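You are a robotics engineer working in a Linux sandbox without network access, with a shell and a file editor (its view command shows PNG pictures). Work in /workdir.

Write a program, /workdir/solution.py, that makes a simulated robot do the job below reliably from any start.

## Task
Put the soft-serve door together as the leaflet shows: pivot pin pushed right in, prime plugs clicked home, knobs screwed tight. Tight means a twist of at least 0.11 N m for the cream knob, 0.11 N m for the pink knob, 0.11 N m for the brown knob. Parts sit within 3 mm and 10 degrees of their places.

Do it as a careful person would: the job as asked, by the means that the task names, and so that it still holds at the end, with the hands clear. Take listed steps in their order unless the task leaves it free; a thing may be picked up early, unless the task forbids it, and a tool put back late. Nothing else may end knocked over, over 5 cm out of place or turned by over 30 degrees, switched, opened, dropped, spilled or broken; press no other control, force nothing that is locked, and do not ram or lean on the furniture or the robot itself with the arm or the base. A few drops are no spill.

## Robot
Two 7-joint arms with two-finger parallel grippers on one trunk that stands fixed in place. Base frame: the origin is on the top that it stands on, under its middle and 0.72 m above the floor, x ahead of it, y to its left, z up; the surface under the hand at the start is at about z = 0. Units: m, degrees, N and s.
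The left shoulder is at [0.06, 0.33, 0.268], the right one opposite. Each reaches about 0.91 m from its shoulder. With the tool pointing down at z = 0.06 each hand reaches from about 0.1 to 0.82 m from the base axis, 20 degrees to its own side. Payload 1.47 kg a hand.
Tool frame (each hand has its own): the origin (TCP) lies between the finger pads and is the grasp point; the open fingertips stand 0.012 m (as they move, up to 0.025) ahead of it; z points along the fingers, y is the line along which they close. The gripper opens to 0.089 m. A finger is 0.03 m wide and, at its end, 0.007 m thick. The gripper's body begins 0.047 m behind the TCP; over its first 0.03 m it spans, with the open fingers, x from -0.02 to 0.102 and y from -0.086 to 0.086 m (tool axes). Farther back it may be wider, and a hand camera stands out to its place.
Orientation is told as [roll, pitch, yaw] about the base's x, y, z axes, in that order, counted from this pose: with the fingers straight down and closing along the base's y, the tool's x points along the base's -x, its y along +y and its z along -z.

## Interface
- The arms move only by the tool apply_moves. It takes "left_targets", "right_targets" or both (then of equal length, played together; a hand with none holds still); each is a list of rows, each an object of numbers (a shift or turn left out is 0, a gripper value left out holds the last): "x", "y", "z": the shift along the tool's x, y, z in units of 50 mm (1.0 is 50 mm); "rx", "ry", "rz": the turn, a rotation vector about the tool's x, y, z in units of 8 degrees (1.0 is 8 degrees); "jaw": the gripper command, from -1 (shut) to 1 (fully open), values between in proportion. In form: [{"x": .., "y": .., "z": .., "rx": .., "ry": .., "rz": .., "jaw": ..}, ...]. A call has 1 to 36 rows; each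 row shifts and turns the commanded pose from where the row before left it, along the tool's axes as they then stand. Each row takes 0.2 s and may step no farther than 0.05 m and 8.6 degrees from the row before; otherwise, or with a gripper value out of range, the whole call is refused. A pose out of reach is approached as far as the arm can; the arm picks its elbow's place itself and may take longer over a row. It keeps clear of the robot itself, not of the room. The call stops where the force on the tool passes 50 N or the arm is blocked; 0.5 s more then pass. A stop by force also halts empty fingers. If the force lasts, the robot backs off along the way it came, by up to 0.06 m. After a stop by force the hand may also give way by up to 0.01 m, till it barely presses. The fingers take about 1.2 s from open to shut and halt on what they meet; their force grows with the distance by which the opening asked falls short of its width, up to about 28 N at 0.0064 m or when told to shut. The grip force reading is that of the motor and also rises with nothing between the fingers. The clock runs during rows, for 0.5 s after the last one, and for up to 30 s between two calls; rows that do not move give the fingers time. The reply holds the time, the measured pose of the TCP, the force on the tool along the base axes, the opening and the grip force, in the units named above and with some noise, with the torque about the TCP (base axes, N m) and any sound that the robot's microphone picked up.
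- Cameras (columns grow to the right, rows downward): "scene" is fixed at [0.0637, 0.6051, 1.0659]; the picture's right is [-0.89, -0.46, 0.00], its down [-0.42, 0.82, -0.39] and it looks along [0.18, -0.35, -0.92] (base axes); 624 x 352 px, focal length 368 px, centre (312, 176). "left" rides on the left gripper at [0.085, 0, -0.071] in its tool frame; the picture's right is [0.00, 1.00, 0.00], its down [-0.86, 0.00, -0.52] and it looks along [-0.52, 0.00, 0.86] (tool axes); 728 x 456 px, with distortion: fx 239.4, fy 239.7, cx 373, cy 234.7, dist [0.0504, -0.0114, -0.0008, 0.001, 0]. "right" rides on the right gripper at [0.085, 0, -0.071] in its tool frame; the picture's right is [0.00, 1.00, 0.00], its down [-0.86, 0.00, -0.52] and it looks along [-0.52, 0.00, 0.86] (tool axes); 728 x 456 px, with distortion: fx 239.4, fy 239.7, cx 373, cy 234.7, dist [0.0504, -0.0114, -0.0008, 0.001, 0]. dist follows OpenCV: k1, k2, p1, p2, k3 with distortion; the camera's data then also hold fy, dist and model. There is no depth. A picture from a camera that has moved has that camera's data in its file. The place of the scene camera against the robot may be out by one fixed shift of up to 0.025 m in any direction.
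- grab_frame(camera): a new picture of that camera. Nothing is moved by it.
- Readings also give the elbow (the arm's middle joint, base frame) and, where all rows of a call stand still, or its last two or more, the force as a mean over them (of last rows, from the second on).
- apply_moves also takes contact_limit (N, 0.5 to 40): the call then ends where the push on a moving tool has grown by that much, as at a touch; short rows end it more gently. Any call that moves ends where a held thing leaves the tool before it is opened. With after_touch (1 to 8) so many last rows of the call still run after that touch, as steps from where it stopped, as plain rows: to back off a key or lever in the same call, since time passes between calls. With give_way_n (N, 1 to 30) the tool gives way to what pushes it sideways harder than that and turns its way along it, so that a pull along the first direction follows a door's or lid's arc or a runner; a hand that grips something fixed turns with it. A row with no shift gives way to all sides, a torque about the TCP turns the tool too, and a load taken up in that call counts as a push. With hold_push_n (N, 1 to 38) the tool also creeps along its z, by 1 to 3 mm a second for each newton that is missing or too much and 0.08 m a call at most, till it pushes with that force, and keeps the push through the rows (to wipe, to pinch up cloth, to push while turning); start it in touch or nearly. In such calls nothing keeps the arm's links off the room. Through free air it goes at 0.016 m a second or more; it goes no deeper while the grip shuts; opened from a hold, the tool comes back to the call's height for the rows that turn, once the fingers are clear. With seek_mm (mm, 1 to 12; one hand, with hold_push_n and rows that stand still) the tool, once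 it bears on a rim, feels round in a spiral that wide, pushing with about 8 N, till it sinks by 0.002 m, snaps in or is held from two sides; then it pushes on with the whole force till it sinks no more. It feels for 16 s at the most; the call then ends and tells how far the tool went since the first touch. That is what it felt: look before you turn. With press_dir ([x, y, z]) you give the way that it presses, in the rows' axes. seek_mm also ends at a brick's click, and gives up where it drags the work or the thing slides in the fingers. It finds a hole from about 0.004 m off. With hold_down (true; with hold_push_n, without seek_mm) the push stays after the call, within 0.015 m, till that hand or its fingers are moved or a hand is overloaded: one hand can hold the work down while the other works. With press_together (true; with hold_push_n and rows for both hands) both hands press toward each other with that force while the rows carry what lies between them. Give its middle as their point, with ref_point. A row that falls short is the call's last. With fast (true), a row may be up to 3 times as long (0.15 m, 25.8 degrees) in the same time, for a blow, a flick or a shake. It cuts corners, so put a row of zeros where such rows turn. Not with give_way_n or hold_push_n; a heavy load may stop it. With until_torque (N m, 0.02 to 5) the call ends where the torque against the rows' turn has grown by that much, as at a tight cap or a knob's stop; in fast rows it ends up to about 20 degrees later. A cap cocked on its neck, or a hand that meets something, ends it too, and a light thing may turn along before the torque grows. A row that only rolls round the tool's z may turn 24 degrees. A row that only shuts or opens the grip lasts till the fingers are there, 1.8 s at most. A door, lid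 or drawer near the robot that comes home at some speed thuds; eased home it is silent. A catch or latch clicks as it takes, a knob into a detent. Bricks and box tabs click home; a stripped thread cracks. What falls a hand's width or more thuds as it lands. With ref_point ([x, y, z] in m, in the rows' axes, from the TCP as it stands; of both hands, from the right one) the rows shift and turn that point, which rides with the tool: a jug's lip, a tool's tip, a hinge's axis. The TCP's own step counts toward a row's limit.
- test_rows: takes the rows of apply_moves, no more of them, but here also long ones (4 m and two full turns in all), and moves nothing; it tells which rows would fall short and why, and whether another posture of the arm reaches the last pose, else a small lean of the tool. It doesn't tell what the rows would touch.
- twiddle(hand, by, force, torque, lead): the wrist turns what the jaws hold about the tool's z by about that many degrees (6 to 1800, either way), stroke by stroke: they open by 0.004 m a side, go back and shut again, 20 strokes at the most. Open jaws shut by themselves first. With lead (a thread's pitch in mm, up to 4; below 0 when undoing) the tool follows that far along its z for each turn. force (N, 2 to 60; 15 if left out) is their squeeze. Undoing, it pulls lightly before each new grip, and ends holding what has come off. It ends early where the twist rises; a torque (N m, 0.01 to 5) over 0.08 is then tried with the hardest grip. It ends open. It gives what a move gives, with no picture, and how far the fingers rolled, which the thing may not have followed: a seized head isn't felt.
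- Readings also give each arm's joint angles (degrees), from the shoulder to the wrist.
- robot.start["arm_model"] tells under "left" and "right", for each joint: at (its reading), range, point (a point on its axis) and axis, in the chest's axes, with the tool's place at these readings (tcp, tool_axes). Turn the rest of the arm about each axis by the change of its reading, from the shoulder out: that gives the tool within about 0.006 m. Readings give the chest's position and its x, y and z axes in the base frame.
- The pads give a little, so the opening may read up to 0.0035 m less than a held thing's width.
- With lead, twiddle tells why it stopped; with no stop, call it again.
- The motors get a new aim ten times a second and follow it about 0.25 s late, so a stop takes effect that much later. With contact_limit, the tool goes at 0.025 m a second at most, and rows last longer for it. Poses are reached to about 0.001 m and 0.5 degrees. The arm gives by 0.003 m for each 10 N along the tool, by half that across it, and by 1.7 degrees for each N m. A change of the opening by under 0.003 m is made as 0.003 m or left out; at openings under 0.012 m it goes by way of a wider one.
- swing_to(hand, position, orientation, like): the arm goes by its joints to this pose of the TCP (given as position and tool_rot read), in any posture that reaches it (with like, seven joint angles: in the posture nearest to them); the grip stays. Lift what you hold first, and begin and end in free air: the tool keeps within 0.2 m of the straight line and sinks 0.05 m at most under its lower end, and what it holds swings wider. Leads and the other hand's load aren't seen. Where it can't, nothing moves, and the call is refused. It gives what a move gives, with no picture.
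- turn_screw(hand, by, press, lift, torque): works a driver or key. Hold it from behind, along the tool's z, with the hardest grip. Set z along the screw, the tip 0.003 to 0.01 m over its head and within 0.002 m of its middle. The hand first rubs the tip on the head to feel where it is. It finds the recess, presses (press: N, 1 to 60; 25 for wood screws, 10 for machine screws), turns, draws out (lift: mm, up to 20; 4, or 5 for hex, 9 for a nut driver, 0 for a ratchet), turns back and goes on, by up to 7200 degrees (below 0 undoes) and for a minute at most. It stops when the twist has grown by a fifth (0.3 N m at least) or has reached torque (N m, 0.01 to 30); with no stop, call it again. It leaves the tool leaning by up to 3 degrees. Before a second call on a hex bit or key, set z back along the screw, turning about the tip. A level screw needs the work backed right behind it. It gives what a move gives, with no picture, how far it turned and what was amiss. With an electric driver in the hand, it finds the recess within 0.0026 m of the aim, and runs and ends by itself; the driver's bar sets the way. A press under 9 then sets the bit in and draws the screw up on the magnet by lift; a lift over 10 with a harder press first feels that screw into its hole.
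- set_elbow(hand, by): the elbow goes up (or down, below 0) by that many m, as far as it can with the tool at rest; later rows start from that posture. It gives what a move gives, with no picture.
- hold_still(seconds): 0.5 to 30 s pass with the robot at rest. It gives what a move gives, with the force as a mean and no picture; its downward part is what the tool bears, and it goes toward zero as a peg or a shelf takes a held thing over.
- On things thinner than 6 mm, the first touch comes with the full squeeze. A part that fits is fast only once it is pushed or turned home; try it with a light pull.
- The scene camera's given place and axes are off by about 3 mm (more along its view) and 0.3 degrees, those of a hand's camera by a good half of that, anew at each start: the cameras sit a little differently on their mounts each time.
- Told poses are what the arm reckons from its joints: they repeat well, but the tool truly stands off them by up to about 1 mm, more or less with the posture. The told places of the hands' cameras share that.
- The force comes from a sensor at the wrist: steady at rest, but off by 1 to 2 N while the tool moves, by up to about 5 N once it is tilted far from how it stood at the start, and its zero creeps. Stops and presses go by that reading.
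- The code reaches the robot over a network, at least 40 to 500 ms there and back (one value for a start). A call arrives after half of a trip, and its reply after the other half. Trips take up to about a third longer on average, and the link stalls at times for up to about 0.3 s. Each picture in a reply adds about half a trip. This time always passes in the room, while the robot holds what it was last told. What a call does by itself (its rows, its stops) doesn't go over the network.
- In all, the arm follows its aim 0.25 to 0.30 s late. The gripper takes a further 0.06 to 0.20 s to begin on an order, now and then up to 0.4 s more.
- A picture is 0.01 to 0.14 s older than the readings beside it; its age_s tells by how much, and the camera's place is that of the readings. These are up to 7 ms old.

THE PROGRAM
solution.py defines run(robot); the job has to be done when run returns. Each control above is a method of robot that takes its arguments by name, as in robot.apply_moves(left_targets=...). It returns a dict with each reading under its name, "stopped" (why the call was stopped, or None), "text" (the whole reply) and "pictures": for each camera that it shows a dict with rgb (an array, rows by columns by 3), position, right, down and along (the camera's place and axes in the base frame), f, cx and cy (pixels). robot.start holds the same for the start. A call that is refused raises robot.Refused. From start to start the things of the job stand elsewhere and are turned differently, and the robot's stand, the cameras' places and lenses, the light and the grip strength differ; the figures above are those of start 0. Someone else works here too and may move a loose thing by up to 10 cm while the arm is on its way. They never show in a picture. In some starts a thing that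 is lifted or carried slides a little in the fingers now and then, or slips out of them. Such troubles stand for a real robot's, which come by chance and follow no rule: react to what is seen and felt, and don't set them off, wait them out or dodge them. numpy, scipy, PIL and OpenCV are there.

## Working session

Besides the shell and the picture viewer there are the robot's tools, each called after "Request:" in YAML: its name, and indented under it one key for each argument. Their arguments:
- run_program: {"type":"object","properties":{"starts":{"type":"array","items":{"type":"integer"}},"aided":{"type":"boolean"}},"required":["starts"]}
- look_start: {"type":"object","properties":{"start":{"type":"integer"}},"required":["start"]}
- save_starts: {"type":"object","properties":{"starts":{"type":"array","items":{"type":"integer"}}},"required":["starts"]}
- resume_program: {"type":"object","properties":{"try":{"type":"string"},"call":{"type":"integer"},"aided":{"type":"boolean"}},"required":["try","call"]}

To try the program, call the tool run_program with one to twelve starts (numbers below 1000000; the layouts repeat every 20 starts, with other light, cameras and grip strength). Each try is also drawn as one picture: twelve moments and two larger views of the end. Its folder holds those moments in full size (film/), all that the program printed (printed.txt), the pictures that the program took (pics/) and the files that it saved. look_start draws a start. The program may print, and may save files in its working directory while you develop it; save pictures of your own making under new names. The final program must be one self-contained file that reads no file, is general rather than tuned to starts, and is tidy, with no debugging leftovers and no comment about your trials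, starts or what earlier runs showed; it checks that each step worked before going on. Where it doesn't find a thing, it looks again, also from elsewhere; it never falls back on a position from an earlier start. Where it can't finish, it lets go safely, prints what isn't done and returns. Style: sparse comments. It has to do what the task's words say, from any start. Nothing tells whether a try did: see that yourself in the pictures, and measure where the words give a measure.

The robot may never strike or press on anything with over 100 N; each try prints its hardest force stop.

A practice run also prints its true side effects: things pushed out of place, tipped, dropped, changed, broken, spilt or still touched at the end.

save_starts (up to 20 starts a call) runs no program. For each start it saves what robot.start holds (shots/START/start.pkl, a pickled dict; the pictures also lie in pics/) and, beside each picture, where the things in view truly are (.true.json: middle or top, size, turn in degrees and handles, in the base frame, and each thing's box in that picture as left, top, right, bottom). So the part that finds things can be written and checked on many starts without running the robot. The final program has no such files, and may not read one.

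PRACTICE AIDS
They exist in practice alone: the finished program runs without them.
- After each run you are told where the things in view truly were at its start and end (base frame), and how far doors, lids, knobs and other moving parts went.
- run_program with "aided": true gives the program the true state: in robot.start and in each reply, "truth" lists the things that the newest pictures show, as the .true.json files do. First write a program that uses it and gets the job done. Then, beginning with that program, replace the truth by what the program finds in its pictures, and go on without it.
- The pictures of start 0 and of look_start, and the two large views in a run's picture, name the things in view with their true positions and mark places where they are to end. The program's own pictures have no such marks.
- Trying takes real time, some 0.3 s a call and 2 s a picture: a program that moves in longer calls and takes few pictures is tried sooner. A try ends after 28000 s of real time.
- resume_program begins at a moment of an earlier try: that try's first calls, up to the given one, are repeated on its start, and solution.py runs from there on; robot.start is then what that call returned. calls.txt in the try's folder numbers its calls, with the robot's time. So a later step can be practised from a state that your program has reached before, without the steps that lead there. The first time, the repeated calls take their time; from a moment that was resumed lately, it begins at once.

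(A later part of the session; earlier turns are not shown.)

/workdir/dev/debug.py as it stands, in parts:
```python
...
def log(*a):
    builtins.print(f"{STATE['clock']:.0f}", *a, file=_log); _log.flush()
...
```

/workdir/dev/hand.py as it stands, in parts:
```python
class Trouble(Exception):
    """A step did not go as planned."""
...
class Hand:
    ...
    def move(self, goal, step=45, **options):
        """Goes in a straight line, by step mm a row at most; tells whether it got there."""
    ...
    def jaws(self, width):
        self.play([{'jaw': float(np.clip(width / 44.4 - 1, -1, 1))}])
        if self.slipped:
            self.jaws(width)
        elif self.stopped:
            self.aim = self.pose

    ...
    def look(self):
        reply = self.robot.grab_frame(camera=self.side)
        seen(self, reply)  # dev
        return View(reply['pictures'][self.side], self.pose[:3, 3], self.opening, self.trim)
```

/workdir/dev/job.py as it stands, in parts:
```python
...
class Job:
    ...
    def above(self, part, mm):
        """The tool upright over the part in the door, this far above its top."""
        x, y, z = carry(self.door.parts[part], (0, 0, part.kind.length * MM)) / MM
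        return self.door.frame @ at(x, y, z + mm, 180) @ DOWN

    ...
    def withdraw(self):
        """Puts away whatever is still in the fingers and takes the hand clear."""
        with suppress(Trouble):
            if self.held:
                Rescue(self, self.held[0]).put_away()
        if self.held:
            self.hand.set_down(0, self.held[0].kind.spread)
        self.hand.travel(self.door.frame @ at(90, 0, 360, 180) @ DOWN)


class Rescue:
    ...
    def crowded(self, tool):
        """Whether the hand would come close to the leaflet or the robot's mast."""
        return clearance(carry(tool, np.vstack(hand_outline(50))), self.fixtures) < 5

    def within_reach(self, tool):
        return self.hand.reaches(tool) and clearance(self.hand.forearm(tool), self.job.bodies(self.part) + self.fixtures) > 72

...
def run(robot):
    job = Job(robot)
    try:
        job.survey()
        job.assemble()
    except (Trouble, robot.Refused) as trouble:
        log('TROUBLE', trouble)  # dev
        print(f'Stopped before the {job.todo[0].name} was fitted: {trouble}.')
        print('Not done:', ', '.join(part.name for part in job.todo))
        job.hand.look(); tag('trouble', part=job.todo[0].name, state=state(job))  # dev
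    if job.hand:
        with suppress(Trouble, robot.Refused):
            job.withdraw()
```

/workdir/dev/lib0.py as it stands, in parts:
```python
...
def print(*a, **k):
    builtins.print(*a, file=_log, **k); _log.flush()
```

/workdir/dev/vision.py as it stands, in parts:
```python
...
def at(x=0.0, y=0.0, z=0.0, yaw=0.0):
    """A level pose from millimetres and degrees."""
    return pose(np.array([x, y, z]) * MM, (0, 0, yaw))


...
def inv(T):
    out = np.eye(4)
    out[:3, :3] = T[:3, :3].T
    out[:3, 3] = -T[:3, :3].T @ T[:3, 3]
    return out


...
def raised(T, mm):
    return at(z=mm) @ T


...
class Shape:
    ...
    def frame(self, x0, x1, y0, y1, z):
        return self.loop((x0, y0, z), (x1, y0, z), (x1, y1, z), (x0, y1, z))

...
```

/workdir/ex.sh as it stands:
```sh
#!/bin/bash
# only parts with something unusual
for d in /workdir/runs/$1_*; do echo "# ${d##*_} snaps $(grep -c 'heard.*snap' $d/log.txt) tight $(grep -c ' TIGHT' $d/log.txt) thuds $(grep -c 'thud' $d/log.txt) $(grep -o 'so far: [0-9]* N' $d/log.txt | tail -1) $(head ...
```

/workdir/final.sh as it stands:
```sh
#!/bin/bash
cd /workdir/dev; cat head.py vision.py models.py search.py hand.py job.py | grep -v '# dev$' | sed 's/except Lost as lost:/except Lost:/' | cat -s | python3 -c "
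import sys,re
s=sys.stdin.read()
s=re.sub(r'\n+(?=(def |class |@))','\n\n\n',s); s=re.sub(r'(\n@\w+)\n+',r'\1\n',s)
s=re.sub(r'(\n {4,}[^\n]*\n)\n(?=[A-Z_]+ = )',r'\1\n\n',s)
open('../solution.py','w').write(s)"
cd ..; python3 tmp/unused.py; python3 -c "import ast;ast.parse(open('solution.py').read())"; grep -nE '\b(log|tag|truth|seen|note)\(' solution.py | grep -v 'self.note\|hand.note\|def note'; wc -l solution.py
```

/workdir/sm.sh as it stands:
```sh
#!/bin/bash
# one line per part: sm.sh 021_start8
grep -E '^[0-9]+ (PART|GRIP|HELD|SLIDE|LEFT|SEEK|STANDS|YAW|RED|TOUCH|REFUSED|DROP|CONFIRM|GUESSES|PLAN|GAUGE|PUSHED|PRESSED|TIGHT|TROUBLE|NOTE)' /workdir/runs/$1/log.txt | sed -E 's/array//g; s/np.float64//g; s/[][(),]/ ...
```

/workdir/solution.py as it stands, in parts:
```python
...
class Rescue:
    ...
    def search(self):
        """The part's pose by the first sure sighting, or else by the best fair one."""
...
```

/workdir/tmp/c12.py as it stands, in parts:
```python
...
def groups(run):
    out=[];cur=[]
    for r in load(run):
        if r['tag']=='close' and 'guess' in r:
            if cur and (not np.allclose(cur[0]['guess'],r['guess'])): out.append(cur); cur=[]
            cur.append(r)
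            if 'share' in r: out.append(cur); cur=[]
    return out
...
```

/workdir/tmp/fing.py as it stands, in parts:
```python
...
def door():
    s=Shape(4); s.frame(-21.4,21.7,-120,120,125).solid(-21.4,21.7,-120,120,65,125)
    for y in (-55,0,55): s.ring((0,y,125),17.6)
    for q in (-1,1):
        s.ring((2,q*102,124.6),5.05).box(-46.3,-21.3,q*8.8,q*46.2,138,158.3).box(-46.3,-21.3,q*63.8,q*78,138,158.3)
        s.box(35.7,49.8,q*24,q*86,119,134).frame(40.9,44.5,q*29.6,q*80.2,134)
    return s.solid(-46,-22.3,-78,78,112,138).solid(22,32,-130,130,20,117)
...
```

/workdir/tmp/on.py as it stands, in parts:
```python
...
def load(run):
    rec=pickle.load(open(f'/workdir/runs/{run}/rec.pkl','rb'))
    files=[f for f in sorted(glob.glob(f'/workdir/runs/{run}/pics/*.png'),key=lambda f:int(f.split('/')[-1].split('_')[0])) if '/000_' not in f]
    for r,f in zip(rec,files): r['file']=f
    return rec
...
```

```bash
cd /workdir && cat > tmp/trace.py <<'EOF'
import sys,glob,re,json
import numpy as np
def seq(d):
    ps=sorted(glob.glob(d+'/pics/*.json'),key=lambda p:int(re.match(r'\d+',p.split('/')[-1]).group()))
    return [(int(re.match(r'\d+',p.split('/')[-1]).group()),np.round(np.array(json.load(open(p))['position'])*1000).astype(int)) for p in ps]
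d='/workdir/runs/'+sys.argv[1]; a,b=int(sys.argv[2]),int(sys.argv[3])
print(' | '.join(f'{n}: {p[0]},{p[1]},{p[2]}' for n,p in seq(d) if a<=n<=b))
EOF
for a in "160 340 620" "164 290 500" "166 320 540" "167 330 480" "168 130 200" "170 360 420" "171 440 500"; do set -- $a; echo "# $1"; python3 tmp/trace.py 060_start$1 $2 $3; done
```

```text
# 160
341: 321,195,308 | 347: 286,-9,216 | 351: 286,-9,152 | 360: 319,306,400 | 362: 289,306,330 | 364: 290,306,290 | 370: 290,305,354 | 377: 266,-60,216 | 381: 266,-60,153 | 389: 318,251,401 | 391: 289,250,330 | 394: 289,251,290 | 401: 289,250,354 | 407: 246,-112,216 | 412: 245,-112,153 | 422: 365,-31,399 | 426: 96,-129,209 | 432: 187,-164,210 | 437: 251,-90,210 | 440: 344,-50,431 | 442: 454,-200,430 | 445: 534,-51,431 | 447: 535,139,431 | 449: 346,140,430 | 451: 345,360,430 | 454: 534,360,430 | 456: 534,551,430 | 458: 615,670,431 | 460: 457,699,430 | 462: 345,550,430 | 467: 214,157,324 | 472: 301,201,324 | 477: 290,298,323 | 482: 214,159,326 | 487: 301,203,326 | 493: 289,300,326 | 500: 72,-107,258 | 505: 175,-204,198 | 510: 240,-133,198 | 532: 509,608,178 | 537: 500,704,178 | 542: 406,729,178 | 545: 365,-30,401 | 550: 96,-130,210 | 555: 186,-164,210 | 560: 250,-90,210 | 563: 345,-50,431 | 565: 455,-201,430 | 568: 535,-50,430 | 570: 536,139,430 | 572: 346,140,431 | 574: 345,360,430 | 576: 534,360,430 | 578: 536,549,431 | 580: 615,669,431 | 583: 455,699,431 | 585: 345,550,431 | 589: 203,157,319 | 594: 291,198,319 | 600: 282,296,320 | 605: 206,158,324 | 610: 294,201,323 | 615: 284,298,324 | 620: 510,605,179
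# 164
296: 352,249,400 | 298: 322,249,349 | 300: 322,249,310 | 307: 322,249,308 | 313: 182,544,214 | 317: 183,544,178 | 326: 332,273,382 | 328: 302,273,332 | 330: 302,273,292 | 337: 321,195,309 | 343: 240,38,215 | 347: 239,38,153 | 356: 320,305,400 | 358: 290,305,330 | 360: 290,305,290 | 366: 290,304,354 | 373: 248,-18,215 | 377: 248,-17,154 | 385: 319,249,401 | 387: 288,249,331 | 389: 289,249,291 | 396: 289,249,354 | 402: 258,-72,215 | 406: 258,-72,153 | 415: 319,195,400 | 417: 289,194,331 | 419: 290,194,290 | 425: 289,194,353 | 431: 304,-114,216 | 436: 304,-113,141 | 444: 233,-28,400 | 446: 203,-28,270 | 448: 204,-27,230 | 457: 234,-29,401 | 459: 203,-29,270 | 465: 202,-29,230 | 474: 233,-29,401 | 476: 203,-29,270 | 482: 203,-29,231 | 490: 233,-28,400 | 492: 203,-28,270 | 499: 203,-28,231
# 166
327: 360,195,391 | 329: 331,195,340 | 331: 331,195,300 | 338: 322,195,308 | 344: 234,50,215 | 348: 234,51,153 | 357: 319,304,401 | 359: 289,304,330 | 361: 289,304,291 | 369: 288,304,353 | 375: 226,-3,216 | 379: 226,-3,154 | 388: 319,250,401 | 390: 290,250,331 | 392: 289,249,291 | 399: 288,250,354 | 406: 219,-58,216 | 410: 219,-59,154 | 418: 319,193,401 | 420: 289,193,331 | 433: 528,605,200 | 438: 522,702,200 | 444: 428,729,200 | 460: 192,34,401 | 462: 162,34,199 | 463: 162,34,199 | 465: 161,35,159 | 474: 365,9,400 | 478: 60,-88,210 | 483: 149,-129,210 | 488: 217,-58,210 | 495: 217,-56,216 | 499: 218,-57,153 | 507: 319,194,401 | 509: 289,194,331 | 511: 289,194,291 | 517: 288,194,354 | 524: 251,-111,216 | 528: 250,-112,141 | 538: 233,-28,400 | 540: 204,-28,271
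# 167
334: 336,196,412 | 336: 307,196,361 | 338: 307,196,322 | 345: 320,195,310 | 351: 254,-14,215 | 355: 253,-15,153 | 364: 318,307,400 | 366: 288,306,331 | 368: 288,306,291 | 374: 288,306,354 | 381: 282,-62,215 | 385: 282,-62,154 | 393: 318,250,400 | 395: 288,251,330 | 401: 297,-71,412 | 403: 267,-71,216 | 404: 267,-71,216 | 406: 267,-70,175 | 416: 365,-106,400 | 420: 146,-156,212 | 425: 240,-182,212 | 430: 297,-103,212 | 437: 284,-58,216 | 441: 284,-59,154 | 449: 318,251,401 | 451: 288,250,331 | 453: 288,247,292 | 461: 288,250,354 | 467: 313,-106,216 | 471: 312,-106,154
# 168
132: 459,406,216 | 137: 459,406,135 | 146: 351,193,400 | 148: 321,193,275 | 150: 321,193,235 | 157: 321,194,270 | 163: 206,578,241 | 168: 209,581,208 | 179: 350,304,400 | 181: 320,304,351 | 183: 320,304,311 | 190: 320,304,281 | 196: 211,525,243
# 170
360: 318,306,401 | 362: 289,306,331 | 364: 288,306,291 | 372: 289,305,354 | 378: 331,-107,215 | 382: 331,-107,153 | 391: 318,251,400 | 393: 288,251,331 | 395: 289,251,291 | 401: 288,250,354 | 407: 307,-158,215 | 412: 307,-157,153 | 420: 318,197,401
# 171
441: 233,-528,401 | 444: 203,-528,272 | 446: 203,-528,232 | 461: 287,-350,293 | 467: 83,-690,216 | 471: 84,-691,162 | 479: 307,-280,402 | 482: 277,-280,306 | 484: 277,-280,266 | 492: 362,-196,327 | 498: 83,-620,206
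```

```bash
cd /workdir && for a in "164 500 600" "167 470 560" "168 560 660" "170 420 520" "171 395 440" "160 620 820"; do set -- $a; echo "# $1"; python3 tmp/trace.py 060_start$1 $2 $3; done; cat > tmp/pick.py <<'EOF'
import sys,glob
from PIL import Image, ImageDraw
items=sys.argv[2:]
W,H=364,228
sheet=Image.new('RGB',(W*4,H*((len(items)+3)//4)))
for i,it in enumerate(items):
    s,n=it.split(':')
    p=glob.glob(f'/workdir/runs/{sys.argv[1]}_start{s}/pics/{int(n):03d}_*.png')[0]
    im=Image.open(p).convert('RGB').crop((120,60,608,366)).resize((W,H))
    ImageDraw.Draw(im).text((4,4),it,fill=(255,255,0))
    sheet.paste(im,(W*(i%4),H*(i//4)))
sheet.save('/workdir/tmp/a.png')
EOF
python3 tmp/pick.py 060 160:412 160:422 160:510 160:532 164:446 164:448 164:476 164:499 166:420 166:433 166:462 167:395
```

```text
# 164
512: 335,-112,401 | 514: 304,-112,178 | 515: 305,-112,178 | 518: 305,-112,138 | 525: 366,-31,400 | 529: 237,-83,203 | 534: 334,-85,202 | 539: 370,6,202 | 546: 304,-113,215 | 550: 305,-114,141 | 560: 233,-28,400 | 562: 203,-27,270 | 564: 203,-28,230 | 579: 288,150,293 | 585: 130,-163,216 | 589: 130,-163,162 | 598: 308,220,400 | 600: 279,219,306
# 167
471: 312,-106,154 | 482: 318,195,401 | 484: 287,195,332 | 486: 288,196,292 | 492: 288,195,354 | 498: 372,-128,216 | 502: 372,-127,142 | 511: 233,-27,401 | 513: 204,-27,272 | 515: 204,-27,232 | 530: 288,150,293 | 536: 136,-84,206 | 540: 136,-84,154 | 548: 307,399,391 | 550: 278,400,298 | 553: 277,400,258
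# 168
574: 322,352,285 | 580: 19,595,198 | 584: 20,595,148 | 592: 370,147,383 | 594: 339,147,278 | 596: 339,147,239 | 612: 322,150,278 | 618: 373,-77,216 | 622: 373,-77,160 | 630: 318,305,400 | 632: 289,305,378 | 634: 289,304,339
# 170
420: 318,197,401 | 422: 288,196,331 | 424: 288,196,290 | 433: 318,195,399 | 435: 289,195,329 | 437: 289,195,289 | 444: 289,195,354 | 451: 321,-219,216 | 455: 323,-219,141 | 463: 235,-28,401 | 465: 204,-27,272 | 467: 204,-27,231 | 482: 289,150,294 | 488: 151,-162,215 | 492: 151,-161,162 | 501: 308,220,400 | 503: 279,220,306 | 505: 278,220,266 | 513: 362,305,327 | 519: 185,-88,215
# 171
398: 224,-621,216 | 402: 224,-621,154 | 410: 317,-304,401 | 412: 287,-305,332 | 414: 287,-305,292 | 421: 288,-305,354 | 427: 263,-670,216 | 431: 263,-670,141
# 160
620: 510,605,179 | 626: 502,703,180 | 631: 407,728,180 | 649: 258,36,315 | 651: 228,36,101 | 652: 228,36,101 | 654: 230,36,63 | 665: 365,-30,401 | 669: 95,-127,210 | 674: 186,-161,209 | 679: 249,-88,209 | 685: 245,-109,215 | 689: 245,-110,153 | 698: 319,195,400 | 700: 289,194,332 | 702: 289,194,291 | 710: 288,195,354 | 716: 264,-170,216 | 720: 264,-170,140 | 728: 234,-27,400 | 730: 203,-27,272 | 733: 204,-27,231 | 747: 288,150,293 | 753: 88,-124,215 | 757: 88,-124,162 | 767: 308,220,401 | 769: 278,219,306 | 772: 278,220,266 | 780: 363,305,327 | 786: 117,-50,215 | 790: 118,-50,162 | 800: 309,110,400 | 802: 278,109,306 | 804: 278,110,266 | 813: 364,195,328 | 820: 170,572,206
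```

View /workdir/tmp/a.png

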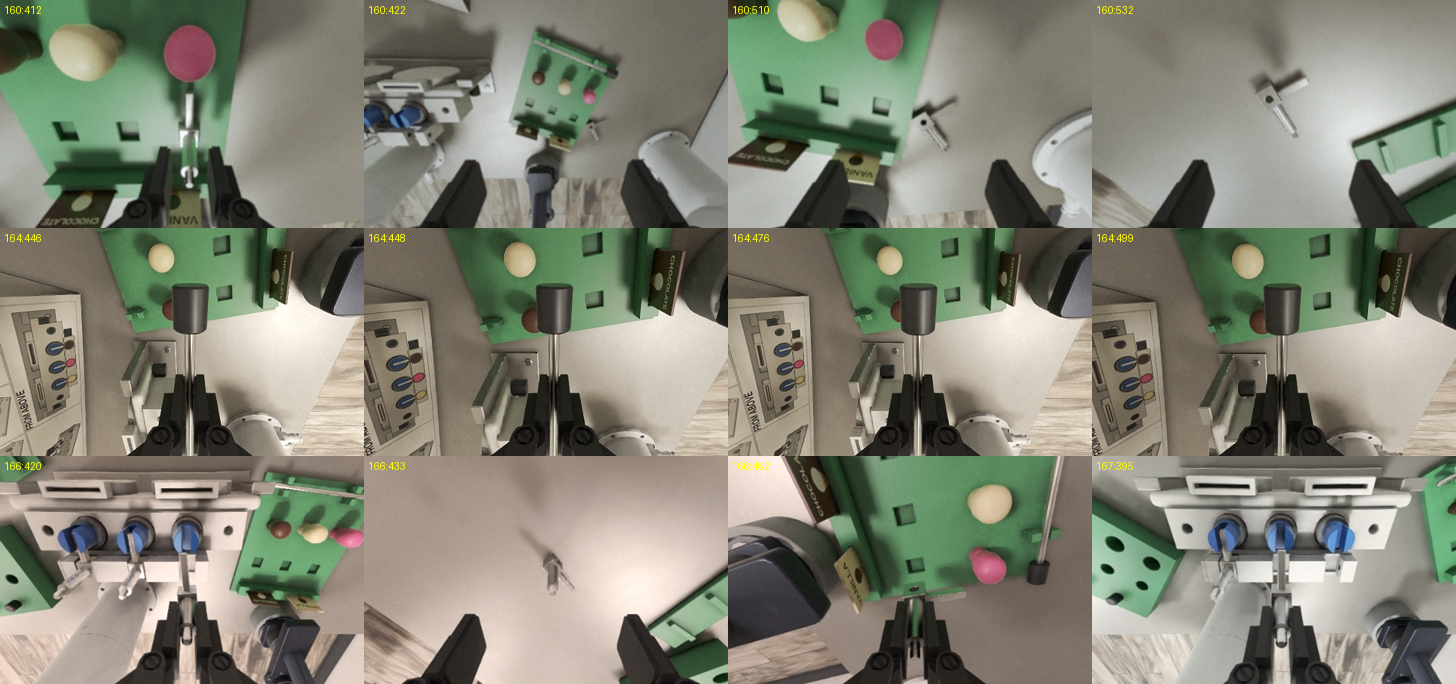

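```bash
cd /workdir; python3 - <<'EOF'
import glob,re,collections
import numpy as np
vals=collections.defaultdict(list)
for f in sorted(glob.glob('/workdir/runs/05[368]_*/log.txt')):
    part=None
    for l in open(f):
        m=re.search(r'PART (.*)',l)
        if m: part=m.group(1).strip()
        m=re.search(r'STANDS (\S+) (\S+) (\S+)',l)
        if m and part: vals[part if 'lever' in part or 'card' in part else part.split()[-1]].append([float(x) for x in m.groups()])
for k,v in vals.items():
    v=np.array(v); print(k,len(v),'home pct',np.percentile(v[:,2],[0,5,25,50,100]).round(2),'max-home',np.sort(v[:,1]-v[:,2])[-3:].round(2))
EOF
awk 'length>145 {print FILENAME": "FNR": "length}' solution.py; cat dev/e31.py | head -50; grep -n "^def \|^class " dev/debug.py; cat mk.sh
```

```text
liner 108 home pct [0.66 0.72 0.82 0.88 0.96] max-home [0. 0. 0.]
valve 114 home pct [0.49 0.62 0.72 0.79 0.89] max-home [0. 0. 0.]
left lever 36 home pct [0.44 0.46 0.55 0.64 0.84] max-home [0. 0. 0.]
middle lever 36 home pct [0.46 0.5  0.57 0.72 0.85] max-home [0. 0. 0.]
right lever 36 home pct [0.08 0.5  0.56 0.64 0.83] max-home [0.   0.   0.31]
pin 35 home pct [0.16 0.61 0.65 0.66 0.72] max-home [0.   0.   0.05]
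vanilla card 34 home pct [0.69 0.75 0.82 0.86 0.91] max-home [0. 0. 0.]
chocolate card 35 home pct [0.45 0.5  0.64 0.71 0.89] max-home [0.09 0.12 0.27]
plug 68 home pct [0.69 0.73 0.77 0.8  0.94] max-home [0.01 0.01 0.03]
knob 102 home pct [0.46 0.53 0.65 0.76 0.9 ] max-home [0. 0. 0.]
solution.py: 910: 152
solution.py: 912: 162
solution.py: 984: 153
solution.py: 1123: 146
solution.py: 1128: 154
solution.py: 1450: 159
solution.py: 1557: 153
solution.py: 1595: 148
solution.py: 1610: 155
solution.py: 1616: 152


_take = Job.take
CHANCE = dict(seal=.08, liner=.08, valve=.08, lever=.2, pin=.3, card=.25, plug=.1, knob=.12)
_done = set()
def _bad(job, part, T):
    grip = _take(job, part, T)
    if part not in _done:
        _done.add(part)
        rng = np.random.default_rng(int(abs(T[0, 3]) * 1e8))
        if rng.uniform() < CHANCE[part.sort]:
            drop(job, part, grip, part.seat, rng); job.robot.hold_still(seconds=1)
            raise Lost('dropped on purpose')
    return grip
Job.take = _bad
4:def log(*a):
6:def brief(T):
8:def flat(T): return np.r_[T[:3, 3] / MM, heading(T)]
9:def note(h, reply):
15:def seen(h, reply):
19:def tag(name, **k):
21:def truth(word, near):
26:def skip(job, n):
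29:def drop(job, part, grip, seat, rng):
47:def state(job):
49:def inject(job, rng, which=lambda part: True):
#!/bin/bash
cd /workdir/dev; cat "$@" > ../solution.py
```

```bash
cd /workdir && cmp solution.py dev/final_v1.py && echo "solution.py = verified build"; ls runs | tail -2; grep -n "self.todo" dev/job.py | cut -c1-170; sed -n 26,46p dev/debug.py; awk 'length>145 {print FNR": "$0}' dev/job.py | grep -v '# dev$'
```

```text
solution.py = verified build
060_start170
060_start171
105:        self.todo = [Part(f'{side} seal', seals, at(0, y, 19), at(0, y, 122)) for side, y in rows]
106:        self.todo += [Part(f'{side} liner', valves, at(55, y, 7), at(0, y, 46)) for side, y in rows]
107:        self.todo += [Part(f'{side} valve', valves, at(0, y, 7), at(0, y, 81)) for side, y in rows]
108:        self.todo += [Part(f'{side} lever', levers, at(0, y, 6), at(-32.3, y, 137.5)) for side, y in rows]
109:        self.todo += [Part('pivot pin', levers, at(125, 84, 32.5) @ ALONG_Y, at(-32.3, 74, 147.7) @ ALONG_Y)]
110:        self.todo += [Part(f'{name} card', levers, at(-55, y0, 15), at(42.4, y, 122)) for name, y0, y in (('vanilla', -40, 55), ('chocolate', 40, -55))]
111:        self.todo += [Part(f'{side} plug', valves, at(-50, 28 * s, 19), at(2, 102 * s, 103)) for side, s in (('left', 1), ('right', -1))]
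112:        self.todo += [Part(f'{name} knob', levers, at(70, y0, 15), at(-32.3, y, 203)) for name, y0, y in (('cream', 0, 55), ('pink', -55, 0), ('brown', 55, -55))]
623:        while self.todo:
624:            part = self.todo[0]
627:            self.todo.remove(part)
629:                self.todo.insert(sum(other.sort == part.sort for other in self.todo), part)
def skip(job, n):
    for part in job.todo[:n]:
        del part.rack.parts[part]; job.door.parts[part] = part.seat
def drop(job, part, grip, seat, rng):
    hand = job.hand
    a = lifted_to(hand.aim, CRUISE); b = lifted_to(job.door.frame @ seat @ grip, CRUISE)
    mode = rng.uniform(); jaw = (part.kind.spread + 6) / 44.4 - 1
    if mode < 0.7:
        hand.move(raised(hand.aim, rng.uniform(50, 220))); rows = hand.rows(a)
    elif mode < 1:
        hand.rise(); u = rng.uniform(0, 0.4)
        pa, pb = complex(*(a[:2, 3] - hand.base)), complex(*(b[:2, 3] - hand.base))
        def along(u):
            p = pa * (pb / pa) ** u
            T = a @ nudge(apart(a, b) * u); T[:2, 3] = hand.base + (p.real, p.imag); return T
        hand.swing(along(u)); rows = hand.rows(along(u + 0.3), 30)
    else:
        hand.travel(at(20, rng.uniform(-15, 15)) @ b); rows = hand.rows(raised(hand.aim, -20), 10)
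    rows[0]['jaw'] = jaw
    hand.play(rows); hand.aim = hand.pose
    log('DROP', round(mode, 2))
110:         self.todo += [Part(f'{name} card', levers, at(-55, y0, 15), at(42.4, y, 122)) for name, y0, y in (('vanilla', -40, 55), ('chocolate', 40, -55))]
112:         self.todo += [Part(f'{name} knob', levers, at(70, y0, 15), at(-32.3, y, 203)) for name, y0, y in (('cream', 0, 55), ('pink', -55, 0), ('brown', 55, -55))]
187:         for name, found in (('vanilla card', vanilla), ('chocolate card', chocolate), ('cream knob', cream), ('pink knob', pink), ('brown knob', brown)):
343:             fits = [fit(views[:1], [(shape, np.eye(4))], T @ at(z=mm), (6, 1, 4, 1, 6, 1), reaches=(8, 6, 4, 3, 2, 1.5))[0] for mm in (0, -4, -8)]
348:             sags = {(mm, angle): pose(down * mm) @ pinch @ pose(turn=angle * Y) @ inv(pinch) @ T for mm in range(25) for angle in np.arange(-21, 22, 1.5)}
690:             rows = [self.colours(view, T, np.array([(1.5 * np.sign(facing[0]), y, z) for y in range(-18, 19) if abs(y) > 6])) for z in (42, 49, 56, 18, 11, 4)]
805:                     cost = 0.1 * abs(lean) + 0.4 * roll + 2 * abs(side) + 3 * rank - 3 * bite + self.rng.uniform(0, 2 + 8 * max(0, self.part.misses - 1))
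843:         options = [DOWN @ pose(turn=(roll, 0, 0)) @ pose(turn=lean * Y) @ inv(grip) for roll in (0, 15, -15, 30, -30) for lean in range(-33, 46, 3)]
858:             groups = [[spot @ at(z=12 * (sort == 'seal'), yaw=turn) for turn in turns[::2]] for spot in self.spots if sort not in ('pin', 'card', 'liner')]
864:                                and job.room(place @ grip, part, kind) > room and not self.crowded(place @ grip) and self.within_reach(place @ grip)), 3)
```

```bash
cd /workdir && cp dev/job.py dev/job_v8.py && python3 - <<'EOF'
p='dev/job.py'; s=open(p).read()
def sub(a,b):
    global s
    assert s.count(a)==1,(s.count(a),a)
    s=s.replace(a,b)
sub("""at(-32.3, y, 137.5)) for side, y in rows]
""","""at(-32.3, y, 137.5)) for side, y in rows]
        # The levers stand loose until the pin holds them, so they get a second look before it goes in.
        self.todo += self.todo[-3:]
""")
sub("""at(42.4, y, 122)) for name, y0, y in""","""at(42.4, y, 122))
                      for name, y0, y in""")
sub("""at(-32.3, y, 203)) for name, y0, y in""","""at(-32.3, y, 203))
                      for name, y0, y in""")
sub("""        for name, found in (('vanilla card', vanilla), ('chocolate card', chocolate), ('cream knob', cream), ('pink knob', pink), ('brown knob', brown)):
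""","""        for name, found in (('vanilla card', vanilla), ('chocolate card', chocolate),
                            ('cream knob', cream), ('pink knob', pink), ('brown knob', brown)):
""")
sub("""reaches=(8, 6, 4, 3, 2, 1.5))[0] for mm in (0, -4, -8)]""","""reaches=(8, 6, 4, 3, 2, 1.5))[0]
                    for mm in (0, -4, -8)]""")
sub("""@ inv(pinch) @ T for mm in range(25)""","""@ inv(pinch) @ T
                    for mm in range(25)""")
sub("""if abs(y) > 6])) for z in""","""if abs(y) > 6]))
                    for z in""")
sub("""                    cost = 0.1 * abs(lean) + 0.4 * roll + 2 * abs(side) + 3 * rank - 3 * bite + self.rng.uniform(0, 2 + 8 * max(0, self.part.misses - 1))
""","""                    variety = self.rng.uniform(0, 2 + 8 * max(0, self.part.misses - 1))
                    cost = 0.1 * abs(lean) + 0.4 * roll + 2 * abs(side) + 3 * rank - 3 * bite + variety
""")
sub("""@ inv(grip) for roll in (0, 15, -15, 30, -30)""","""@ inv(grip)
                   for roll in (0, 15, -15, 30, -30)""")
sub("""for turn in turns[::2]] for spot in self.spots if""","""for turn in turns[::2]]
                      for spot in self.spots if""")
sub("""and not self.crowded(place @ grip) and self.within_reach(place @ grip)), 3)""","""and not self.crowded(place @ grip)
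                               and self.within_reach(place @ grip)), 3)""")
sub("""        with suppress(Trouble):
            if self.held:""","""        with suppress(Exception):
            if self.held:""")
sub("""    except (Trouble, robot.Refused) as trouble:
        log('TROUBLE', trouble)  # dev
        print(f'Stopped before the {job.todo[0].name} was fitted: {trouble}.')
        print('Not done:', ', '.join(part.name for part in job.todo))
""","""    except Exception as trouble:
        log('TROUBLE', repr(trouble))  # dev
        undone = dict.fromkeys(part.name for part in job.todo if part is job.todo[0] or part not in job.door.parts)
        print(f'Stopped before the {job.todo[0].name} was fitted: {trouble}.')
        print('Not done:', ', '.join(undone))
""")
open(p,'w').write(s)
EOF
cat > dev/e32.py <<'EOF'


_fit = Job.fit_part
_knocked = []
def _fit2(job, part):
    _fit(job, part)
    if part.name == 'right lever' and not _knocked and part in job.door.parts:
        _knocked.append(1)
        hand = job.hand
        rng = np.random.default_rng(int(abs(job.racks[2].frame[0, 3]) * 1e8))
        victim = [p for p in job.door.parts if p.sort == 'lever'][rng.integers(2)]
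        way = 1 if rng.uniform() < 0.6 else -1
        hand.move(at(-25 * way) @ job.above(victim, 60)); hand.jaws(0)
        hand.move(at(-25 * way) @ job.above(victim, 20), contact_limit=4)
        hand.move(at(25 * way) @ job.above(victim, 20), 5, contact_limit=4)
        hand.move(raised(hand.aim, 70)); hand.jaws(22)
        job.robot.hold_still(seconds=1); hand.look()
        log('NOTE knocked', victim.name, way)
    if part.sort == 'pin':
        raise Trouble('end of test')
Job.fit_part = _fit2
EOF
./mk.sh head.py debug.py vision.py models.py search.py hand.py job.py e32.py && python3 -c "import ast;ast.parse(open('solution.py').read())"; diff dev/job_v8.py dev/job.py | grep -c '^>'
```

```text
27
```

Request:
run_program:
  starts: [21,25,27,32]
  aided: true

```text
start 21: the program ran to its end; ended at 1395 s after 878 calls; force stops 0; side effects: none; picture: runs/061_start21/film.png
truly, at the start (base frame, m): spout seal middle [0.327, 0.556, 0.021], turned -109.0 degrees; spout liner middle [0.108, 0.602, 0.052], turned -76.0 degrees; draw valve middle [0.055, 0.589, 0.048], turned -76.0 degrees; draw lever middle [0.201, 0.009, 0.042], turned -77.0 degrees; spout seal middle [0.309, 0.504, 0.021], turned -109.0 degrees; spout liner middle [0.121, 0.549, 0.052], turned -76.0 degrees; draw valve middle [0.067, 0.536, 0.048], turned -76.0 degrees; draw lever middle [0.213, -0.044, 0.042], turned -77.0 degrees; spout seal middle [0.291, 0.452, 0.021], turned -109.0 degrees; spout liner middle [0.134, 0.495, 0.052], turned -76.0 degrees; draw valve middle [0.08, 0.482, 0.048], turned -76.0 degrees; draw lever middle [0.225, -0.098, 0.042], turned -77.0 degrees; pivot pin middle [0.321, -0.023, 0.032], turned 26.0 degrees; vanilla card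 middle [0.153, -0.099, 0.045], turned -77.0 degrees; chocolate card middle [0.136, -0.021, 0.045], turned -77.0 degrees; cream knob middle [0.266, -0.032, 0.039], turned -77.0 degrees
truly, at the end (base frame, m): spout seal middle [0.236, 0.306, 0.124], turned -91.0 degrees; spout liner middle [0.236, 0.305, 0.091], turned -90.0 degrees; draw valve middle [0.236, 0.305, 0.122], turned -90.0 degrees; draw lever middle [0.219, 0.304, 0.173], turned -90.0 degrees; spout seal middle [0.236, 0.249, 0.124], turned -92.0 degrees; spout liner middle [0.236, 0.25, 0.091], turned -89.0 degrees; draw valve middle [0.236, 0.25, 0.122], turned -92.0 degrees; draw lever middle [0.219, 0.251, 0.173], turned -90.0 degrees; spout seal middle [0.235, 0.195, 0.124], turned -106.0 degrees; spout liner middle [0.236, 0.195, 0.091], turned -89.0 degrees; draw valve middle [0.236, 0.195, 0.122], turned -90.0 degrees; draw lever middle [0.218, 0.195, 0.173], turned -90.0 degrees; pivot pin middle [0.203, 0.237, 0.147], turned 2.0 degrees; vanilla card middle [0.155, -0.096, 0.045], turned -76.0 degrees; chocolate card middle [0.136, -0.019, 0.045], turned -76.0 degrees; cream knob middle [0.267, -0.028, 0.039], turned -76.0 degrees
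Stopped before the pivot pin was fitted: end of test.
Not done: pivot pin, vanilla card, chocolate card, left plug, right plug, cream knob, pink knob, brown knob

start 25: the program ran to its end; ended at 1026 s after 665 calls; force stops 0; side effects: none; picture: runs/061_start25/film.png
truly, at the start (base frame, m): spout seal middle [0.384, 0.04, 0.021], turned -109.0 degrees; spout liner middle [0.215, 0.117, 0.052], turned -88.0 degrees; draw valve middle [0.16, 0.115, 0.048], turned -88.0 degrees; draw lever middle [0.192, -0.467, 0.042], turned -98.0 degrees; spout seal middle [0.366, -0.012, 0.021], turned -109.0 degrees; spout liner middle [0.217, 0.062, 0.052], turned -88.0 degrees; draw valve middle [0.162, 0.06, 0.048], turned -88.0 degrees; draw lever middle [0.184, -0.522, 0.042], turned -98.0 degrees; spout seal middle [0.348, -0.064, 0.021], turned -109.0 degrees; spout liner middle [0.219, 0.007, 0.052], turned -88.0 degrees; draw valve middle [0.164, 0.005, 0.048], turned -88.0 degrees; draw lever middle [0.176, -0.576, 0.042], turned -98.0 degrees; pivot pin middle [0.292, -0.541, 0.032], turned 5.0 degrees; vanilla card middle [0.108, -0.551, 0.045], turned -98.0 degrees; chocolate card middle [0.12, -0.472, 0.045], turned -98.0 degrees; cream knob middle [0.238, -0.53, 0.039], turned -98.0 degrees
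truly, at the end (base frame, m): spout seal middle [0.236, -0.195, 0.124], turned -90.0 degrees; spout liner middle [0.236, -0.195, 0.091], turned -89.0 degrees; draw valve middle [0.236, -0.195, 0.122], turned -89.0 degrees; draw lever middle [0.218, -0.195, 0.173], turned -90.0 degrees; spout seal middle [0.235, -0.249, 0.124], turned -91.0 degrees; spout liner middle [0.235, -0.249, 0.091], turned -91.0 degrees; draw valve middle [0.236, -0.249, 0.122], turned -90.0 degrees; draw lever middle [0.218, -0.249, 0.173], turned -90.0 degrees; spout seal middle [0.235, -0.304, 0.124], turned -94.0 degrees; spout liner middle [0.236, -0.305, 0.091], turned -83.0 degrees; draw valve middle [0.236, -0.305, 0.122], turned -90.0 degrees; draw lever middle [0.219, -0.305, 0.173], turned -90.0 degrees; pivot pin middle [0.203, -0.263, 0.147], turned 178.0 degrees; vanilla card middle [0.113, -0.549, 0.045], turned -100.0 degrees; chocolate card middle [0.126, -0.472, 0.045], turned -100.0 degrees; cream knob middle [0.242, -0.532, 0.039], turned -100.0 degrees
Stopped before the pivot pin was fitted: end of test.
Not done: pivot pin, vanilla card, chocolate card, left plug, right plug, cream knob, pink knob, brown knob

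start 27: the program ran to its end; ended at 2356 s after 1295 calls; force stops 0; side effects: none; picture: runs/061_start27/film.png
truly, at the start (base frame, m): spout seal middle [0.377, 0.511, 0.021], turned -106.0 degrees; spout liner middle [0.223, 0.557, 0.052], turned -127.0 degrees; draw valve middle [0.18, 0.59, 0.048], turned -127.0 degrees; draw lever middle [0.194, -0.051, 0.042], turned -59.0 degrees; spout seal middle [0.362, 0.459, 0.021], turned -106.0 degrees; spout liner middle [0.19, 0.513, 0.052], turned -127.0 degrees; draw valve middle [0.146, 0.546, 0.048], turned -127.0 degrees; draw lever middle [0.222, -0.098, 0.042], turned -59.0 degrees; spout seal middle [0.347, 0.406, 0.021], turned -106.0 degrees; spout liner middle [0.157, 0.469, 0.052], turned -127.0 degrees; draw valve middle [0.113, 0.502, 0.048], turned -127.0 degrees; draw lever middle [0.251, -0.145, 0.042], turned -59.0 degrees; pivot pin middle [0.318, -0.043, 0.032], turned 45.0 degrees; vanilla card middle [0.183, -0.168, 0.045], turned -59.0 degrees; chocolate card middle [0.141, -0.1, 0.045], turned -59.0 degrees; cream knob middle [0.269, -0.069, 0.039], turned -59.0 degrees
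truly, at the end (base frame, m): spout seal middle [0.236, 0.306, 0.124], turned -86.0 degrees; spout liner middle [0.236, 0.305, 0.091], turned -90.0 degrees; draw valve middle [0.236, 0.305, 0.122], turned -92.0 degrees; draw lever middle [0.218, 0.305, 0.173], turned -90.0 degrees; spout seal middle [0.235, 0.25, 0.124], turned -88.0 degrees; spout liner middle [0.236, 0.249, 0.091], turned -74.0 degrees; draw valve middle [0.236, 0.249, 0.122], turned -90.0 degrees; draw lever middle [0.218, 0.251, 0.173], turned -90.0 degrees; spout seal middle [0.235, 0.195, 0.124], turned -91.0 degrees; spout liner middle [0.235, 0.195, 0.091], turned -150.0 degrees; draw valve middle [0.235, 0.195, 0.122], turned -90.0 degrees; draw lever middle [0.219, 0.194, 0.173], turned -90.0 degrees; pivot pin middle [0.203, 0.237, 0.147], turned 1.0 degrees; vanilla card middle [0.185, -0.118, 0.045], turned -70.0 degrees; chocolate card middle [0.158, -0.045, 0.045], turned -70.0 degrees; cream knob middle [0.289, -0.038, 0.039], turned -69.0 degrees
Stopped before the pivot pin was fitted: end of test.
Not done: pivot pin, vanilla card, chocolate card, left plug, right plug, cream knob, pink knob, brown knob

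start 32: the program ran to its end; ended at 1374 s after 881 calls; force stops 0; side effects: none; picture: runs/061_start32/film.png
truly, at the start (base frame, m): spout seal middle [0.325, 0.109, 0.021], turned -84.0 degrees; spout liner middle [0.237, 0.13, 0.052], turned -102.0 degrees; draw valve middle [0.183, 0.141, 0.048], turned -102.0 degrees; draw lever middle [0.285, -0.44, 0.042], turned -92.0 degrees; spout seal middle [0.331, 0.055, 0.021], turned -84.0 degrees; spout liner middle [0.225, 0.076, 0.052], turned -102.0 degrees; draw valve middle [0.171, 0.088, 0.048], turned -102.0 degrees; draw lever middle [0.283, -0.495, 0.042], turned -92.0 degrees; spout seal middle [0.337, 0.0, 0.021], turned -84.0 degrees; spout liner middle [0.214, 0.022, 0.052], turned -102.0 degrees; draw valve middle [0.16, 0.034, 0.048], turned -102.0 degrees; draw lever middle [0.282, -0.55, 0.042], turned -92.0 degrees; pivot pin middle [0.393, -0.501, 0.032], turned 12.0 degrees; vanilla card middle [0.212, -0.533, 0.045], turned -92.0 degrees; chocolate card middle [0.214, -0.453, 0.045], turned -92.0 degrees; cream knob middle [0.338, -0.497, 0.039], turned -92.0 degrees
truly, at the end (base frame, m): spout seal middle [0.236, -0.195, 0.124], turned -91.0 degrees; spout liner middle [0.236, -0.195, 0.091], turned -91.0 degrees; draw valve middle [0.236, -0.195, 0.122], turned -90.0 degrees; draw lever middle [0.219, -0.195, 0.173], turned -90.0 degrees; spout seal middle [0.235, -0.249, 0.124], turned -90.0 degrees; spout liner middle [0.235, -0.25, 0.091], turned -97.0 degrees; draw valve middle [0.236, -0.25, 0.122], turned -91.0 degrees; draw lever middle [0.218, -0.25, 0.173], turned -91.0 degrees; spout seal middle [0.235, -0.306, 0.124], turned -86.0 degrees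; spout liner middle [0.235, -0.305, 0.091], turned -86.0 degrees; draw valve middle [0.235, -0.305, 0.122], turned -90.0 degrees; draw lever middle [0.218, -0.305, 0.173], turned -90.0 degrees; pivot pin middle [0.203, -0.263, 0.147], turned 179.0 degrees; vanilla card middle [0.21, -0.537, 0.045], turned -90.0 degrees; chocolate card middle [0.209, -0.459, 0.045], turned -90.0 degrees; cream knob middle [0.334, -0.497, 0.039], turned -91.0 degrees
Stopped before the pivot pin was fitted: end of test.
Not done: pivot pin, vanilla card, chocolate card, left plug, right plug, cream knob, pink knob, brown knob
```

```bash
cd /workdir; W=1100 ./ex.sh 061; grep -nE 'REFIT|SEEK|LEFT|NOTE|PART|TOUCH' runs/061_start27/log.txt | sed -n '/right lever/,$p' | cut -c1-120 | awk '{$1=$1};1' | head -120
```

```text
# start21 snaps 0 tight 0 thuds 0  Stopped before the pivot pin was fitted: end of test. 
r lever:|SLIDE 0 0 0 0 0 4.5 0.45 0.58|L 0.0|S 1.5 0.73 0.73 218 195 173 -90 0|knocked middle lever 1|
m lever:S 3.5 0.21 0.19 235 250 173 -92 12|it is not to be seen|C 0.18|R|G0.4|C 0.33|C 0.33|C 0.52 175 12 e21|P home 6 11 0 0|P home> 0 12|SLIDE 0 0 -5.5 0 0 0 0.32 0.4|L 7.3|SEEK 7.3|L 7.5|SEEK 6.8|SLIDE sag 24 -16.5 66 17|L -10.8|SEEK -11.9|SEEK -13.4|SEEK -13.9|C 0.42 39 7 e7|R|G0.6|C 0.19|C 0.3|R|C 0.0|C 0.51 37 100 e6|C 0.0|C 0.16|C 0.1|C 0.25|P lie 6 11 6 0|P lie> 0 -3|C 0.68 23 94 e1|P home 6 11 0 47|P home> 0 -48|L 8.5|SEEK 6.0|SEEK 5.1|SLIDE -6.8 0 2.6 -0.1 10 0 0.34 0.39 0.35|SLIDE 0 0 0 0 0 9.5 0.42 0.54|L 9.2|SEEK 0.2|SEEK -1.2|SEEK -2.2|SEEK -3.2|C 0.82 41 1 e1|SLIDE 0 0 0 0 0 4.5 0.44 0.6 ok
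p pin:|L 1.3|PUSHED -0.4 -0.2 -0.5 0 0.2 0.1|S -0.5 0.66 0.66 203 237 147 2 90|TROUBLE Trouble'end of test'|
# start25 snaps 0 tight 0 thuds 0  Stopped before the pivot pin was fitted: end of test. 
r lever:|L -0.1|S 0.5 0.79 0.79 219 -305 173 -90 0|knocked left lever 1|
l lever:S 7.5 0.16 0.05 235 -195 173 -89 11|it is not to be seen|C 0.4 13 106 e230|R|G0.6|C 0.22|C 0.55 177 11 e22|P home 6 11 5 15|P home> 0 24|L 8.7|SEEK 9.2|SLIDE -1.3 -2.5 0.1 -3.1 1.6 0 0.39 0.4 0.39|L 8.9|SEEK 7.8|SEEK 6.9|L 8.9|SEEK 9.0|L 8.6|SEEK 8.4|P stand> 0 28|C 0.76 32 19 e1|P home 6 11 0 -30|P home> 0 -11|L -0.9|SEEK -1.0|C 0.75 42 1 e0 ok
p pin:|L 1.1|PUSHED -0.6 0.3 0 0.1 0.4 -0.1|S -0.5 0.65 0.65 203 -263 147 178 90|TROUBLE Trouble'end of test'|
# start27 snaps 0 tight 0 thuds 0  Stopped before the pivot pin was fitted: end of test. 
r lever:|L -0.1|S 0.5 0.52 0.52 219 194 173 -90 0|knocked left lever 1|
l lever:S 2 0.19 0.19 235 305 173 -92 12|it is not to be seen|C 0.14|R|G0.4|C 0.18|C 0.24|C 0.12|C 0.0|C 0.0|it was not found again|C 0.16|R|G0.5|C 0.0|C 0.29|C 0.31|C 0.28|C 0.05|C 0.37|C 0.19|it was not found again|C 0.17|R|G0.6|C 0.24|C 0.42 176 10 e21|C 0.04|C 0.23|C 0.25|P home 6 11 7 0|P home> 0 7|SLIDE sag 8 -19.5 30 1|L 8.7|SEEK 8.1|SLIDE sag 13 -21 31 5|L 7.7|SEEK 6.7|SEEK 5.2|SEEK 4.6|L 4.2|SEEK 2.8|SEEK 1.5|SEEK -1.0|SEEK -4.5|SEEK -6.7|SEEK -8.7|SEEK -8.9|C 0.4 53 33 e11|R|G0.6|C 0.0|C 0.0|C 0.0|C 0.27|C 0.26|C 0.16|C 0.18|C 0.0|it was not found again|C 0.41 50 28 e7|R|G0.7|C 0.0|C 0.0|C 0.0|C 0.0|C 0.17|C 0.2|C 0.09|C 0.2|it was not found again|C 0.68 48 53 e1|P home 6 11 5 0|P home> 0 53|L 1.5|SEEK 1.0|C 0.75 41 0 e1 ok
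p pin:|SLIDE 0 0 -4.5 0 0 0 0.42 0.51|L 1.1|PUSHED -0.6 -0.1 -0.6 0.1 0 0 |S -0.5 0.66 0.66 203 237 147 1 90|TROUBLE Trouble'end of test'|
# start32 snaps 0 tight 0 thuds 0  Stopped before the pivot pin was fitted: end of test. 
l lever:H 0.5 -1 9 3 2|SLIDE sag 12 -4.5 125 75|stuck|P home> 0 5|L 0.7|SEEK 0.3|C 0.78 41 0 e1 ok
r lever:|L -0.5|S 0.5 0.85 0.85 218 -305 173 -90 0|knocked left lever 1|
l lever:S 2 0.17 0.17 235 -195 173 -90 12|it is not to be seen|C 0.21|R|G0.5|C 0.0|C 0.2|C 0.13|C 0.14|C 0.29|C 0.19|C 0.2|C 0.09|it was not found again|C 0.26|R|G0.5|C 0.19|C 0.56 176 11 e21|P home 6 11 -6 0|P home> 0 -10|L 8.2|SEEK 7.0|SEEK 5.5|SEEK 5.2|L 8.4|SEEK 8.3|L 8.3|SEEK 8.2|L 7.9|SEEK 7.9|P stand> 0 -10|C 0.67 35 0 e1|P home 6 11 0 0|P home> 0 0|L 8.1|SEEK 0.6|SEEK 0.4|C 0.76 41 1 e1 ok
p pin:|L 32.5|PUSHED -0.5 -0.3 0.6 0.1 0.4 0.1|S 0.5 0.65 0.65 203 -263 147 179 90|TROUBLE Trouble'end of test'|
425:546 PART right lever
432:555 REFIT [-0.2 -0.3 0.1 0. -0. 0. ] [0.8, 620.0] [0.78, 232.0] at [ 237.7 -152.8 6.5 31.2] (array([ 251.,
436:560 REFIT [ 0.4 -0.1 0.4 0. -0. -0. ] [0.75, 521.0] [0.72, 229.0] at [ 238. -152.8 6.9 31.2] (array([ 251.
452:582 LEFT -0.1
465:596 NOTE knocked left lever 1
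466:596 PART left lever
471:600 NOTE it is not to be seen
581:793 NOTE it was not found again
715:1056 NOTE it was not found again
840:1289 REFIT [-0.5 0.7 0.3 -0. 0. 0. ] [0.8, 584.0] [0.18, 223.0] at [180.6 -57.7 6.2 31.2] (array([174., -45
847:1297 LEFT 8.7
849:1314 SEEK 8.1
860:1321 REFIT [ 0.5 1. 0.8 -0. -0. -0.5] [0.79, 583.0] [0.22, 223.0] at [180.9 -56.4 7. 30.7] (array([173., -4
867:1328 LEFT 7.7
869:1346 SEEK 6.7
871:1363 SEEK 5.2
873:1380 SEEK 4.6
884:1386 REFIT [ 3.4 4. -1.4 0. 0. -1.3] [0.37, 589.0] [0.15, 223.0] at [182.9 -50.5 5.6 29.4] (array([175., -3
890:1394 LEFT 4.2
892:1412 SEEK 2.8
894:1428 SEEK 1.5
896:1445 SEEK -1.0
898:1462 SEEK -4.5
900:1479 SEEK -6.7
902:1496 SEEK -8.7
904:1513 SEEK -8.9
1052:1813 NOTE it was not found again
1199:2107 NOTE it was not found again
1235:2177 REFIT [ 0. -0.3 0.1 -0. -0. 0.2] [0.76, 189.0] [0.29, 89.0] at [202.1 -11.6 5.8 20.6] (array([217., -
1241:2186 LEFT 1.5
1243:2203 SEEK 1.0
1268:2244 REFIT [-0.4 -0.7 0.6 0. 0. 0. ] [0.71, 625.0] [0.74, 231.0] at [204.9 -10.9 6.3 20.2] (array([220.,
1272:2249 REFIT [-0.2 -0.9 0.3 0. -0. 0.1] [0.61, 515.0] [0.66, 230.0] at [205. -11.9 6.6 20.3] (array([220.,
1288:2270 LEFT 20.0
1290:2281 SEEK -0.5
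1296:2285 PART middle lever
1301:2288 PART right lever
1306:2291 PART pivot pin
1313:2297 REFIT [ 0.1 1.2 -0. -0. -0. -0.1] [0.75, 713.0] [0.64, 177.0] at [312. 59.6 33.1 20.2] (array([340., -
1317:2303 REFIT [-0.5 0.5 -0.1 0. -0. 0. ] [0.68, 441.0] [0.49, 175.0] at [311.4 60. 32.9 20.2] (array([340., -
1334:2327 LEFT 1.1
```

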